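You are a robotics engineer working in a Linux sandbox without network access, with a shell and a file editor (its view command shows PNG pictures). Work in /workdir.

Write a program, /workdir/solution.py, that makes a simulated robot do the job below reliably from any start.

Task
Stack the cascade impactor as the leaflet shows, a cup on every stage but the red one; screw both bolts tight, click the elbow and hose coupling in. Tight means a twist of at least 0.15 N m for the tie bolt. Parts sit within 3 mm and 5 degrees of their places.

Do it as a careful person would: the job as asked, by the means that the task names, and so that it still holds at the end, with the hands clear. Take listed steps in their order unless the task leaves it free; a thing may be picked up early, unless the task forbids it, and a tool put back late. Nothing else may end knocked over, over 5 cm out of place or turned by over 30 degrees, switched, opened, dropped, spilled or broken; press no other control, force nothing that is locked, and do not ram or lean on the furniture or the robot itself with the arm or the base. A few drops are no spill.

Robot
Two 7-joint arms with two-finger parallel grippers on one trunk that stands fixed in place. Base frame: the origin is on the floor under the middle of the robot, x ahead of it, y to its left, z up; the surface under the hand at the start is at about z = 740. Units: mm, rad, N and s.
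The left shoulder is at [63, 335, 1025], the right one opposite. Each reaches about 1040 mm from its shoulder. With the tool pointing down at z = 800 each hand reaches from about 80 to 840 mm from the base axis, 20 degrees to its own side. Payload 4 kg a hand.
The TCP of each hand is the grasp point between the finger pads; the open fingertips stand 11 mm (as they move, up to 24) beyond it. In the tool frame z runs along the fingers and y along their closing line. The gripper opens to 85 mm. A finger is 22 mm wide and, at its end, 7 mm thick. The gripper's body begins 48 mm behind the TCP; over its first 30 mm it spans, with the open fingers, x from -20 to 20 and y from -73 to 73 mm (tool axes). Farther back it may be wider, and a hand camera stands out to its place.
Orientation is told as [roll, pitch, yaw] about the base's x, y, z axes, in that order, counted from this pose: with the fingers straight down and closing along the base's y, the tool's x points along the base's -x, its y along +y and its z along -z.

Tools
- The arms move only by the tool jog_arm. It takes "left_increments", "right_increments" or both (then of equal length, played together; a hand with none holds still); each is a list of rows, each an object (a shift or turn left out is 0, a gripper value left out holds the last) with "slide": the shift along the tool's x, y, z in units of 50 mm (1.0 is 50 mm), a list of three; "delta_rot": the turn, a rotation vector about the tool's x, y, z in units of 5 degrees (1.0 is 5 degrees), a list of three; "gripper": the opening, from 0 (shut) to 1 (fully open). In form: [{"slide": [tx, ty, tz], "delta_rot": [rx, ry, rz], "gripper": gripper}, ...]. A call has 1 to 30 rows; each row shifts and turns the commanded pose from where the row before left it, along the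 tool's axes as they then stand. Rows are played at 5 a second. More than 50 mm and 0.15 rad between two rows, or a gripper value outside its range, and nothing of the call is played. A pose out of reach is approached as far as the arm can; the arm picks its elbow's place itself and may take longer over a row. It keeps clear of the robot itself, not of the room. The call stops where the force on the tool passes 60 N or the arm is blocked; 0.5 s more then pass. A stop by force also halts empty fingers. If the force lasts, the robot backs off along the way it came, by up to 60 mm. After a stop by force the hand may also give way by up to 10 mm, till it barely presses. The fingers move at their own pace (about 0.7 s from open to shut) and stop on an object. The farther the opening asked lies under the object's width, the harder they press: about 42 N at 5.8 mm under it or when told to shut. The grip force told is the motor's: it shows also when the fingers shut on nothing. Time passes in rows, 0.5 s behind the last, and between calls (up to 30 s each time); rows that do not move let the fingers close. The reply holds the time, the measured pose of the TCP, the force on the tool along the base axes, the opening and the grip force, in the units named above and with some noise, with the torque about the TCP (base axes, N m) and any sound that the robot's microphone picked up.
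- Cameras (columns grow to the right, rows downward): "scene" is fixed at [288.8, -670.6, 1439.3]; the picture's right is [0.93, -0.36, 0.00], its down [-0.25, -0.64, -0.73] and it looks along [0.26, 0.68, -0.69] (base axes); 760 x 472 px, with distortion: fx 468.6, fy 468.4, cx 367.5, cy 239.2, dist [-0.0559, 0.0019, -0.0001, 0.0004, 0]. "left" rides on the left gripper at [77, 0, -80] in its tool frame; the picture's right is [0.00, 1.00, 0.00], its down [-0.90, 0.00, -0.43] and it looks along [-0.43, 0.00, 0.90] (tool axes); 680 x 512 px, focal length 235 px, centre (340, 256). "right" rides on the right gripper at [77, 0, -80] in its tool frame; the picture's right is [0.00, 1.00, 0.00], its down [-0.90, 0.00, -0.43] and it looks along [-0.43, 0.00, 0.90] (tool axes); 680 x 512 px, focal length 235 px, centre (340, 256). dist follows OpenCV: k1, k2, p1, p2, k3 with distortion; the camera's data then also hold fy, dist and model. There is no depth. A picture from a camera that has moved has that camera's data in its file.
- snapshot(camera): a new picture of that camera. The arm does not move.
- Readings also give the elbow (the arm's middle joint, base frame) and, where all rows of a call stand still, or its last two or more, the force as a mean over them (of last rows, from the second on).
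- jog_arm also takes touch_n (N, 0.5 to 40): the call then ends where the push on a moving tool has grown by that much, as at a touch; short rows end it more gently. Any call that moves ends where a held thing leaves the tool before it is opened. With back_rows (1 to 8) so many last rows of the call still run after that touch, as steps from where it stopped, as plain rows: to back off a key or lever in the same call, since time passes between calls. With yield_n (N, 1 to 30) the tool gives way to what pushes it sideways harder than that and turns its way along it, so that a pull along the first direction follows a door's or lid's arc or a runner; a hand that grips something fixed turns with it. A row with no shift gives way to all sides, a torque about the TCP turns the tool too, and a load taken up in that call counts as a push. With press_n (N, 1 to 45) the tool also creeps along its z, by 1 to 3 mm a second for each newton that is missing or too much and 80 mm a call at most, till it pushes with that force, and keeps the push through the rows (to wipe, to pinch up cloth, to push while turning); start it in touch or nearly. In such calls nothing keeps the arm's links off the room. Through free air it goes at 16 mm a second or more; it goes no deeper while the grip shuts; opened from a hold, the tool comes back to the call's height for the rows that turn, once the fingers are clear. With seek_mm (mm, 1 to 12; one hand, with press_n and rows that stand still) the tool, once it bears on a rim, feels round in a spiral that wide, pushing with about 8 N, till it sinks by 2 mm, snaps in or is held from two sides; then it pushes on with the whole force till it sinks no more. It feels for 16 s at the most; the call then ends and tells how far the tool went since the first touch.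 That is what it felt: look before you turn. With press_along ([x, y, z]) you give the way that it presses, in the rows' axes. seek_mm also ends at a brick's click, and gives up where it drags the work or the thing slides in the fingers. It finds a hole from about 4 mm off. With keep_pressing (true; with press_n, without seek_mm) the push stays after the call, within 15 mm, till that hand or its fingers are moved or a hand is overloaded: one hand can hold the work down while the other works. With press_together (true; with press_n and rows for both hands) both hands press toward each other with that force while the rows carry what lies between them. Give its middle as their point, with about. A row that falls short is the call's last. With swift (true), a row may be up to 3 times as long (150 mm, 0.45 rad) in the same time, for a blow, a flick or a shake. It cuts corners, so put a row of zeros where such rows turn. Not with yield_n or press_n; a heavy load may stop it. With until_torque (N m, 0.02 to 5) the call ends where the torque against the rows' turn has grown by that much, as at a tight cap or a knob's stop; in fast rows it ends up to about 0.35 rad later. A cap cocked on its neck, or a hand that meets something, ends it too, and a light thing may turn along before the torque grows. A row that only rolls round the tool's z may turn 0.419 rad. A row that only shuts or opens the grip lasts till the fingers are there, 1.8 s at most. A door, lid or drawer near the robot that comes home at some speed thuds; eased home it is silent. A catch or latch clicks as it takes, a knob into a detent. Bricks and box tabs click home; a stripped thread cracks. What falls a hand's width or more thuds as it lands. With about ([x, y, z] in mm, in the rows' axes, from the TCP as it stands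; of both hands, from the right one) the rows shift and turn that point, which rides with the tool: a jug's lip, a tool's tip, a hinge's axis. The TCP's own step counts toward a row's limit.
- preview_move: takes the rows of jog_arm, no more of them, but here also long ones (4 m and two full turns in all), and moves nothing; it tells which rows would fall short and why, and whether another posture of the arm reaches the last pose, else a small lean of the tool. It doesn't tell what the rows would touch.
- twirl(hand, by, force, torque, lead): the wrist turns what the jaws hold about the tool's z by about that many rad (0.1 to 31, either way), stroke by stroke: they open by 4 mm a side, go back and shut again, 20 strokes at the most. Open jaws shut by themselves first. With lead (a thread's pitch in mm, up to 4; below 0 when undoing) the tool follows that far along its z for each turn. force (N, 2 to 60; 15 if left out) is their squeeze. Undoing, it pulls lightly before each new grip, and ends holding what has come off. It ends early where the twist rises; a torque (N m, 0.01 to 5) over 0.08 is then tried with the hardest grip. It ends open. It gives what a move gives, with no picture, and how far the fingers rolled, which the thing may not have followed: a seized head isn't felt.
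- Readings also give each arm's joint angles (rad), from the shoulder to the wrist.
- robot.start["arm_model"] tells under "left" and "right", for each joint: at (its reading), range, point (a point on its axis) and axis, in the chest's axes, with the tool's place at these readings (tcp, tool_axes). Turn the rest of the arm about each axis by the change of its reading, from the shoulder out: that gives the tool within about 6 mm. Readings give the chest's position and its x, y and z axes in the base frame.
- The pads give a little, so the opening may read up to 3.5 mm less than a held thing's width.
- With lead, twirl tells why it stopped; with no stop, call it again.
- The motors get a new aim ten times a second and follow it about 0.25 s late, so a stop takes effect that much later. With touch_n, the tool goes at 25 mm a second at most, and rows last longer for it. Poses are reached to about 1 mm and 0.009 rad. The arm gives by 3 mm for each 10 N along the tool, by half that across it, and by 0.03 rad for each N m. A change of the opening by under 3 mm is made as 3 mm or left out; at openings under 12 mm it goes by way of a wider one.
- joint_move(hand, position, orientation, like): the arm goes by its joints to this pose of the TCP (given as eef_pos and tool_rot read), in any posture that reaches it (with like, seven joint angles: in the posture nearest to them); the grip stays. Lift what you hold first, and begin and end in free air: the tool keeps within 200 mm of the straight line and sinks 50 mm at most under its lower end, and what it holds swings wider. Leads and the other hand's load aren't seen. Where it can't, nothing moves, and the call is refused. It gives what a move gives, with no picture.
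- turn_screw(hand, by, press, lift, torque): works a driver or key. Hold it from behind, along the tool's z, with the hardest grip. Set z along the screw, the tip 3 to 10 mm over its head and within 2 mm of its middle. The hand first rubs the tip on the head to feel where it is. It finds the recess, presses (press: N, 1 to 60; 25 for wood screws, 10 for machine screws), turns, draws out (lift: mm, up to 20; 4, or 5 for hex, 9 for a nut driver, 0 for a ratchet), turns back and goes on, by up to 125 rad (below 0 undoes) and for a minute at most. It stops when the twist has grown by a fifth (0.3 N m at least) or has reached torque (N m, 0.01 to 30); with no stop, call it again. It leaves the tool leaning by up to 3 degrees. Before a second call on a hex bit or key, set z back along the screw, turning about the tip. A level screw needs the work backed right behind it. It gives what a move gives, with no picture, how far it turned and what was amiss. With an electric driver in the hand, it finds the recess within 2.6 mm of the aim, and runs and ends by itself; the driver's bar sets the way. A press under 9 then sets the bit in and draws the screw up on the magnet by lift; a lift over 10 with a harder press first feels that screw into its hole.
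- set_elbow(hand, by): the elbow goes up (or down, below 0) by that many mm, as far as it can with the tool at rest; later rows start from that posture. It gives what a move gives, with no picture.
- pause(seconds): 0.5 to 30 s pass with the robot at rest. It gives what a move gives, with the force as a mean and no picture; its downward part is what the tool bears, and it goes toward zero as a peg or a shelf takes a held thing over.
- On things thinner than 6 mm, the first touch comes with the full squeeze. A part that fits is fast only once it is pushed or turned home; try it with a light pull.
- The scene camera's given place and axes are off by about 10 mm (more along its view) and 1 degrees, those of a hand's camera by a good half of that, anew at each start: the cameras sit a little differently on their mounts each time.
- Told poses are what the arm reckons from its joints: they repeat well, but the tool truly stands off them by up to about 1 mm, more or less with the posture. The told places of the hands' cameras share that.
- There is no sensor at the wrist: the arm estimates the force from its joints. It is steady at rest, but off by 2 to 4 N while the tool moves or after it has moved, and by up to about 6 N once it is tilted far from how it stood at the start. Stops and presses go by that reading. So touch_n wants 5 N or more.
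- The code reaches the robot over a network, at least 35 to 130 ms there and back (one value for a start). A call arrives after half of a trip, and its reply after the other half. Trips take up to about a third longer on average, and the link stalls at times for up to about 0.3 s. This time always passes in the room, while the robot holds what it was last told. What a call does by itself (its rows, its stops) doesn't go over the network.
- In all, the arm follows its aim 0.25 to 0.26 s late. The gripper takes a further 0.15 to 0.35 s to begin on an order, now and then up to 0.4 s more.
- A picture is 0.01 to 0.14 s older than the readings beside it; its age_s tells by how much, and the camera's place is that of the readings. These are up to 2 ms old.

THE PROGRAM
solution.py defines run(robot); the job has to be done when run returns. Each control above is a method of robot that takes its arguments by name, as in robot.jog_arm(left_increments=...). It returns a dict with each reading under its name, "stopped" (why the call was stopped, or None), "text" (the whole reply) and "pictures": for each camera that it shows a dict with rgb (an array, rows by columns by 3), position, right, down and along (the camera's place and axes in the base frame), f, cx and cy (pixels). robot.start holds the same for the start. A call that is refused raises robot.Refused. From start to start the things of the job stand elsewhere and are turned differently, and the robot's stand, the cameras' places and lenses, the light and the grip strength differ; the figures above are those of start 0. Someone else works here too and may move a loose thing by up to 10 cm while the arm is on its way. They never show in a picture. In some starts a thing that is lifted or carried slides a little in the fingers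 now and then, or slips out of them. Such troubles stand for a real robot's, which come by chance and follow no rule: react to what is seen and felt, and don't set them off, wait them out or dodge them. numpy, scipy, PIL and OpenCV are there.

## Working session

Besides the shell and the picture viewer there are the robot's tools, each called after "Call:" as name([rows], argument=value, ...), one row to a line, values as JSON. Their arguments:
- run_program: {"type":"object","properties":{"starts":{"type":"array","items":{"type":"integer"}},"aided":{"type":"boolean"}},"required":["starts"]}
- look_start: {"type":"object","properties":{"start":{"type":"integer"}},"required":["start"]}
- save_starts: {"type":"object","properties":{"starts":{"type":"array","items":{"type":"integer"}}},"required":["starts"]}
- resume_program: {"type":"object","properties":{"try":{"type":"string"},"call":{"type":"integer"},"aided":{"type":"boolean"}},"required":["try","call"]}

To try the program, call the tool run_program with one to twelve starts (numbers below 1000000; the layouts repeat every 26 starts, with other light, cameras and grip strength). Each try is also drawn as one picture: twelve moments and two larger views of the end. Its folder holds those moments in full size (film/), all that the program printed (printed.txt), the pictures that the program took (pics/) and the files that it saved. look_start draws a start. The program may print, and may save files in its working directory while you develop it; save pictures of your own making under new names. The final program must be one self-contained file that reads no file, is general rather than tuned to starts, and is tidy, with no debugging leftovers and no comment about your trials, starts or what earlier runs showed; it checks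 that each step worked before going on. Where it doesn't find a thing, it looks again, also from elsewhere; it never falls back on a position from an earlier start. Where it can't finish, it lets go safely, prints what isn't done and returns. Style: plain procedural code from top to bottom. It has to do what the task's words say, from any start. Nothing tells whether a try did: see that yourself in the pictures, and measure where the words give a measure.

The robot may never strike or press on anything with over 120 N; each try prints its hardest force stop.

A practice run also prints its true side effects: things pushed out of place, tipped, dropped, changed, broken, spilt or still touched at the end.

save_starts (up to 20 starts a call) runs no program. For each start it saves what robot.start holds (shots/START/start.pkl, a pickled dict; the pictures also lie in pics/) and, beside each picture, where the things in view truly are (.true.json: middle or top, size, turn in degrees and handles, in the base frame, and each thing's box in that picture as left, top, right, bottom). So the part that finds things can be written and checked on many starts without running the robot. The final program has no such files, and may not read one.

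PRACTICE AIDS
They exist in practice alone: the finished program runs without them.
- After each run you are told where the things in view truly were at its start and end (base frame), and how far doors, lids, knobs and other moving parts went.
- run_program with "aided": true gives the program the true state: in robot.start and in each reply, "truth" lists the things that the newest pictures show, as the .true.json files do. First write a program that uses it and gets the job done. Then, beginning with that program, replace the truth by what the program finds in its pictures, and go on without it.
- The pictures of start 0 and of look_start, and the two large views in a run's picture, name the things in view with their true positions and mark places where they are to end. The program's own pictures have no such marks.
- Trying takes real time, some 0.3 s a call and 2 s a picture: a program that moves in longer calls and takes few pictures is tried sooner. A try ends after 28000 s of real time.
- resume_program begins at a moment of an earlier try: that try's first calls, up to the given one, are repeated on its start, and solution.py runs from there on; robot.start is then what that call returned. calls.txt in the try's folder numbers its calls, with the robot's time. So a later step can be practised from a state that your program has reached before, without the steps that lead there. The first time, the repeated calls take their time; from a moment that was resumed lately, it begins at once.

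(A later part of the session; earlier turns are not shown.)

```bash
cd /workdir; wc -l solution.py; grep -c DBG solution.py; ls runs | tail -14; for d in runs/046_start2*; do echo "== $d"; ls $d | tr '\n' ' '; echo; cat $d/printed.txt | tail -8; done; head -30 runs/046_start234/calls.txt
```

```text
1668 solution.py
0
045_start227
045_start229
046_start234
046_start235
046_start236
046_start237
046_start238
046_start239
046_start240
046_start241
046_start242
046_start243
046_start244
046_start245
== runs/046_start234
calls.txt film film.png pics printed.txt solution.py 
The impactor is assembled.
== runs/046_start235
calls.txt film film.png pics printed.txt solution.py 
the fingers did not close on cup 6; trying again
the fingers met something on the way down to cup 6; trying again
The impactor is assembled.
== runs/046_start236
calls.txt film film.png pics printed.txt solution.py 
The impactor is assembled.
== runs/046_start237
calls.txt film film.png pics printed.txt solution.py 
The impactor is assembled.
== runs/046_start238
calls.txt film film.png pics printed.txt solution.py 
The impactor is assembled.
== runs/046_start239
calls.txt film film.png pics printed.txt solution.py 
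The impactor is assembled.
== runs/046_start240
calls.txt film film.png pics printed.txt solution.py 
The impactor is assembled.
== runs/046_start241
calls.txt film film.png pics printed.txt solution.py 
yellow slipped out of the fingers; trying again
The impactor is assembled.
== runs/046_start242
calls.txt film film.png pics printed.txt solution.py 
cup 2 does not sit in its place; trying again
The impactor is assembled.
== runs/046_start243
calls.txt film film.png pics printed.txt solution.py 
cup 3 slipped out of the fingers; trying again
The impactor is assembled.
== runs/046_start244
calls.txt film film.png pics printed.txt solution.py 
The impactor is assembled.
== runs/046_start245
calls.txt film film.png pics printed.txt solution.py 
black slipped out of the fingers; trying again
yellow slipped out of the fingers; trying again
cup 4 slipped out of the fingers; trying again
cup 4 slipped out of the fingers; trying again
The impactor is assembled.
1 2.0 s jog_arm
2 5.9 s jog_arm
3 7.1 s jog_arm
4 8.1 s joint_move
5 11.0 s jog_arm
6 14.7 s jog_arm
7 15.9 s jog_arm
8 20.9 s joint_move
9 23.1 s jog_arm
10 23.1 s snapshot
11 25.6 s jog_arm
12 25.6 s snapshot
13 28.2 s jog_arm
14 28.3 s snapshot
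15 30.7 s jog_arm
16 30.8 s snapshot
17 35.0 s jog_arm
18 36.2 s joint_move
19 38.4 s jog_arm
20 38.4 s snapshot
21 40.8 s jog_arm
22 40.9 s snapshot
23 43.5 s jog_arm
24 43.5 s snapshot
25 46.0 s jog_arm
26 46.0 s snapshot
27 62.6 s jog_arm
28 64.2 s joint_move
29 68.4 s jog_arm
30 68.4 s snapshot
```

View /workdir/runs/046_start245/film.png

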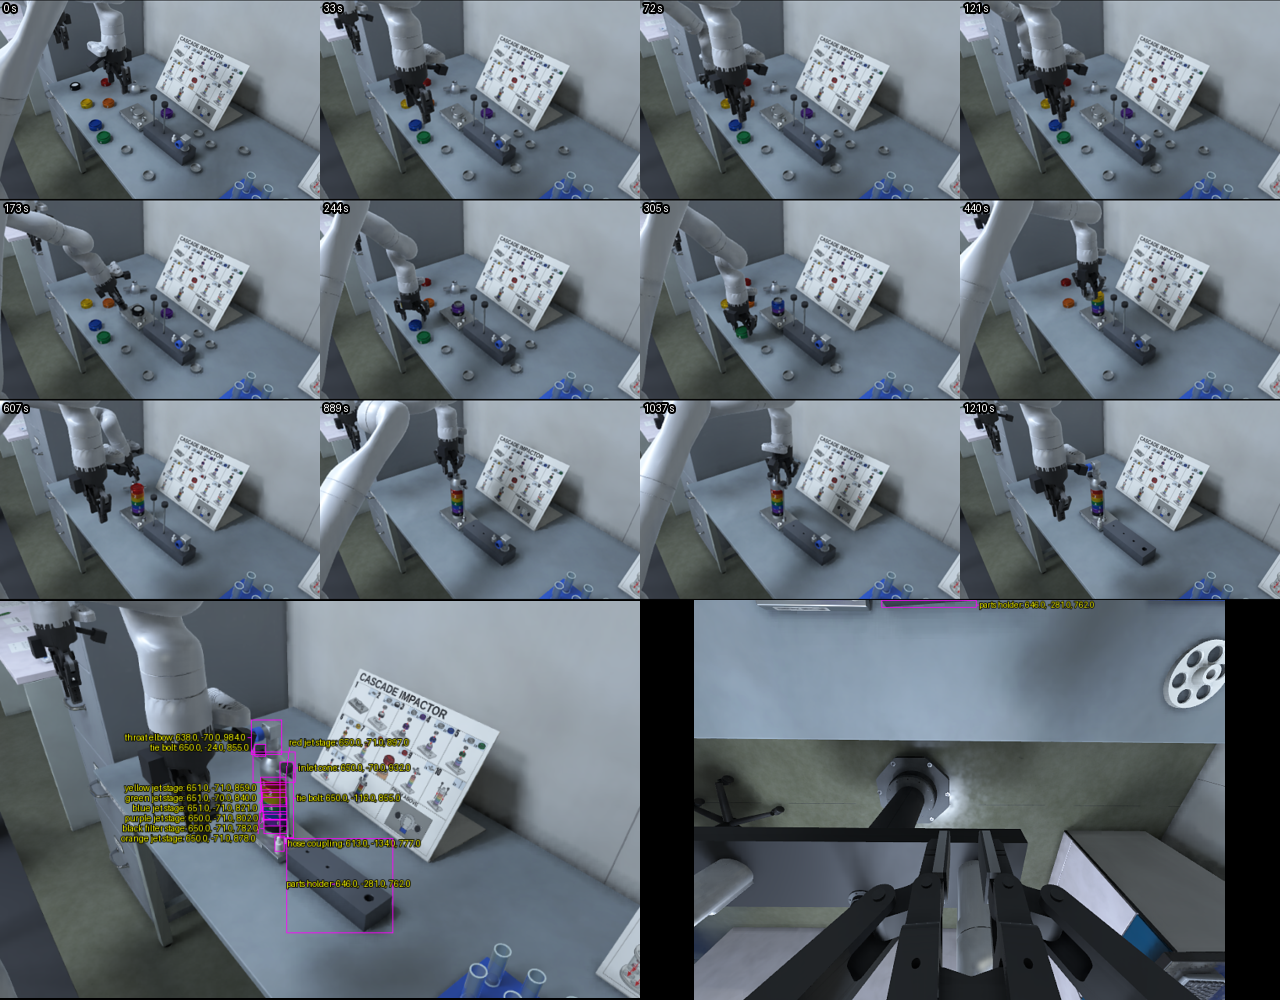

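```bash
cd /workdir; ls runs/046_start234/film; for d in runs/046_start2*; do cmp solution.py $d/solution.py; done; python - <<'EOF'
from PIL import Image, ImageDraw
import glob
ds=sorted(glob.glob('runs/046_start2*'))
for k in range(2):
    W=Image.new('RGB',(640*2,398*3))
    for i,d in enumerate(ds[6*k:6*k+6]):
        im=Image.open(d+'/film.png').convert('RGB')
        fs=sorted(f for f in glob.glob(d+'/film/*') if 'end' not in f)
        im=Image.open(fs[-1]).convert('RGB').resize((640,398))
        ImageDraw.Draw(im).text((5,20),d[-3:]+' '+fs[-1].split('/')[-1],fill=(255,255,0))
        W.paste(im,(640*(i%2),398*(i//2)))
    W.save(f'/tmp/ends{k}.png')
EOF
grep -n "torque\|twirl\|click" solution.py
```

```text
00_0s.png
01_41s.png
02_74s.png
03_112s.png
04_162s.png
05_201s.png
06_278s.png
07_348s.png
08_485s.png
09_839s.png
10_963s.png
11_1079s.png
1330:def click_in(robot, hand):
1396:        seated = find_mouth(robot, hand, stance) and click_in(robot, hand)
1398:        seated = lower(robot, hand, stance, grip["entry"], 1) < 6 and click_in(robot, hand)
1581:def twirl_stance(name):
1598:    hand, stance = twirl_stance(name)
1604:        stance = twirl_stance(name)[1]
1608:            reply = read(robot.twirl(hand=hand, by=31, force=15, lead=0.15, torque=0.3))
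1610:            resists = "torque" in (reply["stopped"] or "")
```

```bash
cd /workdir; sed -n '/^def screw/,$p' solution.py | head -330
```

```text
(no output)
```

View /tmp/ends0.png

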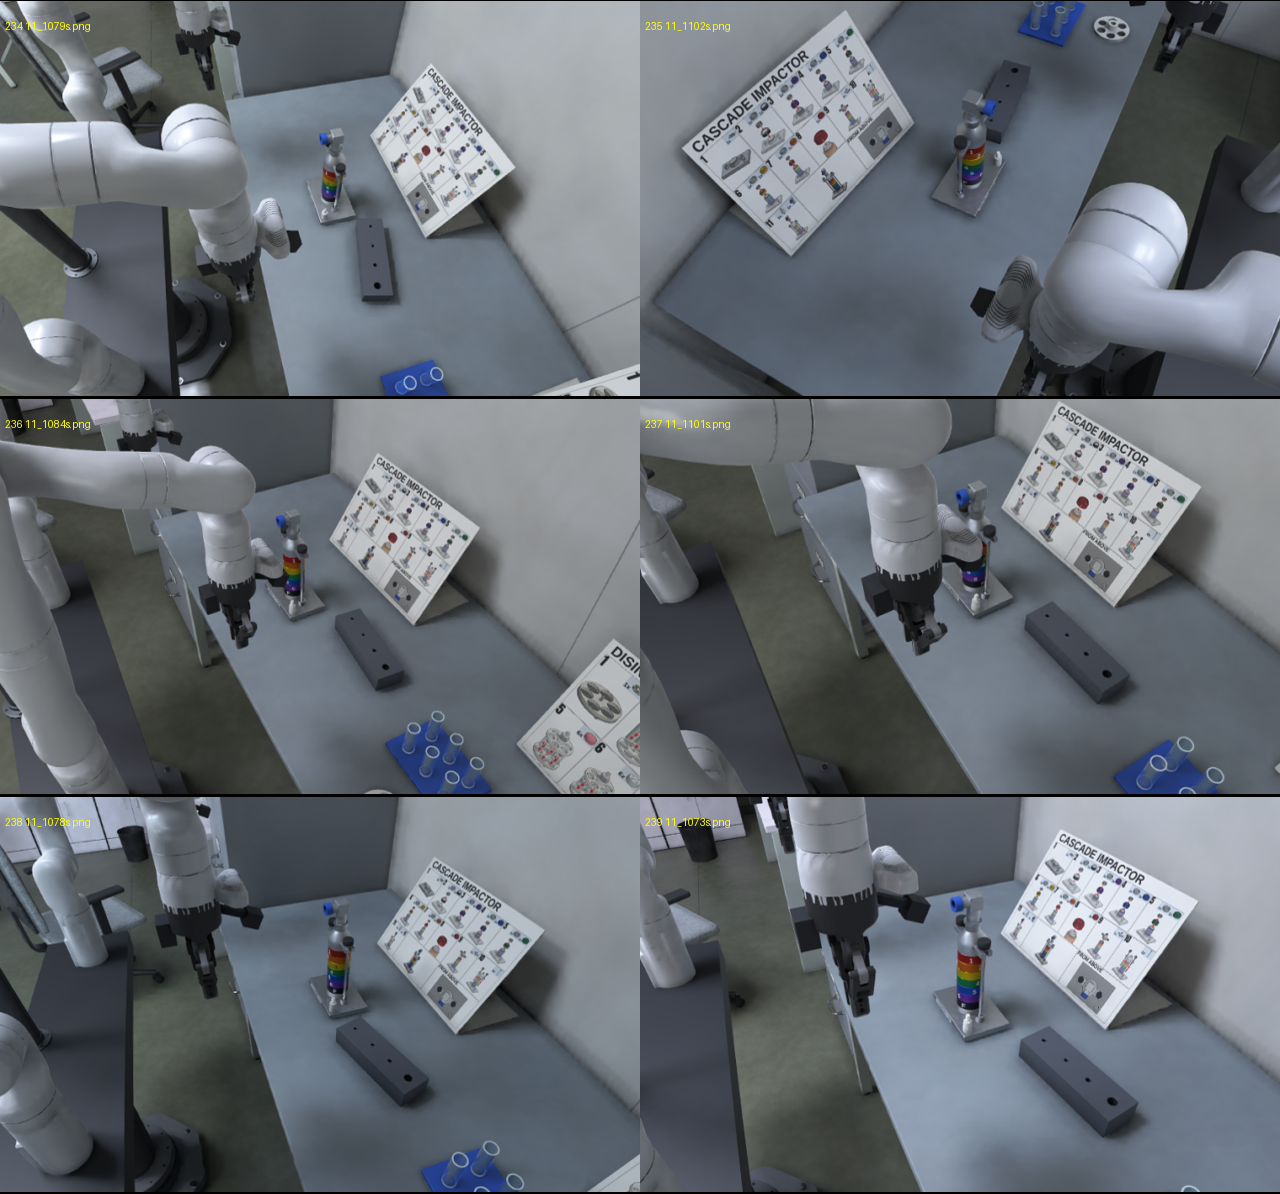

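View /tmp/ends1.png

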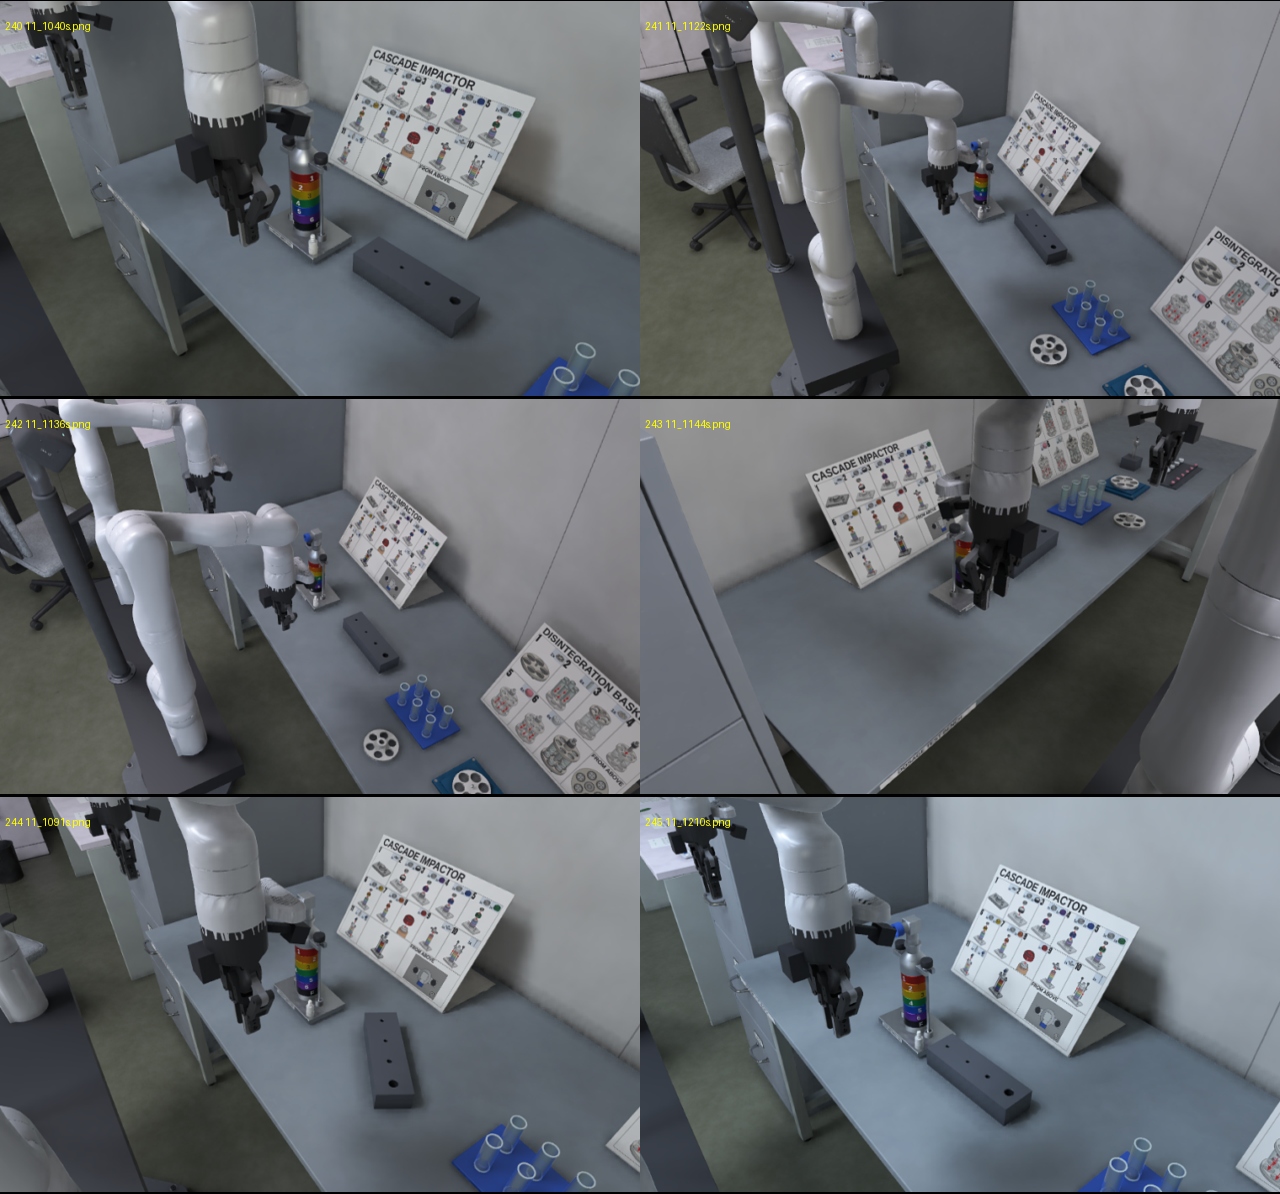

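```bash
cd /workdir; sed -n '1325,1350p;1575,1668p' solution.py; grep -n -i "trial\|start [0-9]\|earlier run\|debug\|open(\|truth\|pickle" solution.py; grep '^import\|^from' solution.py
```

```text
    rim = tap(robot, hand, stance, -5.5 * parts["base"][1][:, 0])
    offsets = sorted(grid(1.7, 5.2, 1.8), key=lambda offset: np.hypot(offset[0], 1.8 * offset[1]))
    return any(tap(robot, hand, stance, yawed(stance[3]) @ offset) < rim - 0.9 for offset in offsets)


def click_in(robot, hand):
    """Push a part home from the mouth of its place, try it with a light pull, and push it home again."""
    arm = arms[hand]
    snapped = press(robot, hand, 22, 15) or press(robot, hand, 32, 15)
    press(robot, hand, 1, 12)
    seated, pull = arm["pose"][0][2], 1.5 * UP @ arm["aim"][1] / 50
    popped = "heard: pop" in jog(robot, hand, [dict(slide=pull.tolist())] * 3 + still(3))["text"]
    fast = snapped and not popped and arm["pose"][0][2] < seated + 3.6
    jog(robot, hand, [dict(slide=(-pull).tolist())] * 3)
    press(robot, hand, 22, 10)
    press(robot, hand, 1, 12)
    return fast


def in_countersink(robot, hand, stance, goal):
    """Lower a bolt and tell whether its tip is in the post. Where its height leaves a doubt, feel for the rim too."""
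    height = lower(robot, hand, stance, GRIPS["bolt"]["entry"], 6)
    if -2 < height < 1.3:
        return True
    rim = lower(robot, hand, stance + np.r_[8 * unit((goal[0] - parts["base"][0])[:2]), 0, 0, 0], height + 2, 6)
    return lower(robot, hand, stance, height + 2, 6) < rim - 1.2
def next_cup():
    """The farthest loose cup that can be had well, as the stack will grow in front of it."""
    loose = sorted((name for name in CUPS if name not in stack), key=lambda name: -parts[name][0][0])
    return min(loose, key=lambda name: plan_grip(name, place_for(name))[0] // 15)


def twirl_stance(name):
    """The hand and its stance for turning a bolt's knob, leaning as little as the reach allows.

    The fingertips keep one height: low enough for the knob when it is home, and above the slope of the cone.
    """
    choices, middle = [], np.r_[parts[name][0][:2], world["table"] + BOLT_HOME + KNOB_TOP - 1.5]
    for hand in SIDE:
        heading = bearing_of(hand, middle)
        for tilt in np.radians(np.arange(0, 16, 0.5)):
            stance = np.r_[middle - attitude(heading, tilt)[:, 2] * (fingertip(24) - 5), heading, tilt]
            length = np.linalg.norm(wrists_of(stance) - SHOULDERS[hand])
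            choices.append((tilt + max(length - FULL_REACH, 0), length, hand, stance))
    return min(choices, key=lambda choice: choice[:2])[2:]


def tighten(robot, name):
    """Screw a bolt down until it resists twice over, and check that it went down."""
    hand, stance = twirl_stance(name)
    arm, above, rolled = arms[hand], raised(stance, 38) + (0, 0, 0, 0, 0.1), 0
    for _ in range(3):
        travel(robot, hand, above, 33)
        if not sight(look(robot, hand), name):
            raise RuntimeError(f"the knob of {name} is not where it was")
        stance = twirl_stance(name)[1]
        move(robot, hand, [pose_of(raised(stance, 24))], step=8, settle=0)
        lower(robot, hand, stance, 14, 0)
        for _ in range(7):
            reply = read(robot.twirl(hand=hand, by=31, force=15, lead=0.15, torque=0.3))
            rolled += reply["fingers rolled"]
            resists = "torque" in (reply["stopped"] or "")
            tight = resists and abs(reply["fingers rolled"]) < 0.3
            if tight or (reply["stopped"] and not resists):
                break
        arm["aim"] = arm["pose"]
        if arm["gap"] < 30:
            set_fingers(robot, hand, 33)
        nudge(robot, hand, 24 * UP, step=8)
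        centre_wrist(robot, hand)
        move(robot, hand, [pose_of(above)])
        height = max(BOLT_SEAT - THREAD_PITCH * rolled / (2 * np.pi), BOLT_HOME)
        parts[name] = (np.r_[parts[name][0][:2], world["table"] + height], parts[name][1])
        if tight and height < BOLT_HOME + 1.5:
            return
    raise RuntimeError(f"{name} did not get tight")


# ---------------------------------------------------------------- the job

def get_ready(robot):
    """Bring the arms to rest, find how the cameras sit and where everything is."""
    read(robot.start)
    for hand in SIDE:
        unfold(robot, hand)
    surveys, tables, views = {}, [world["table"]], []
    for hand in SIDE:
        surveys[hand] = survey(robot, hand, LOOKOUTS * (1, SIDE[hand]))
        arms[hand]["mount"], table = calibrate(surveys[hand], rough_mount(surveys[hand]), DOUBT_TABLE)
        tables.append(table)
    world["table"] = np.median(tables)
    for hand in SIDE:
        arms[hand]["mount"] = calibrate(surveys[hand], arms[hand]["mount"], DOUBT_ZOOM)[0]
        views += remounted(surveys[hand], arms[hand]["mount"])
    search(robot, ["base", "cone", *STAGES, *RACK_PLACES, *CUPS], views)
    world["bounds"] = bounds_of([position[:2] for position, _ in parts.values()])


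def run(robot):
    steps = [step for stage in STAGES for step in (stage, "cup")][:-1]
    steps += ["cone", "bolt 1", "bolt 2", "tighten bolt 1", "tighten bolt 2", "elbow", "coupling"]
    try:
        get_ready(robot)
        while steps:
            if steps[0].startswith("tighten"):
                tighten(robot, steps[0].removeprefix("tighten "))
            else:
                install(robot, next_cup() if steps[0] == "cup" else steps[0])
            steps.pop(0)
    except Exception as trouble:
        print(f"Stopped: {trouble}. Not done: {', '.join(steps)}.")
    for hand in SIDE:
        try:
            if arms[hand]["held"]:
                put_back(robot, hand)
            park(robot, hand)
        except Exception as trouble:
            print(f"The {hand} hand is not at rest: {trouble}.")
    if not steps:
        print("The impactor is assembled.")
import cv2
import numpy as np
from scipy.optimize import least_squares, linear_sum_assignment
from scipy.spatial import cKDTree
from scipy.spatial.transform import Rotation
```

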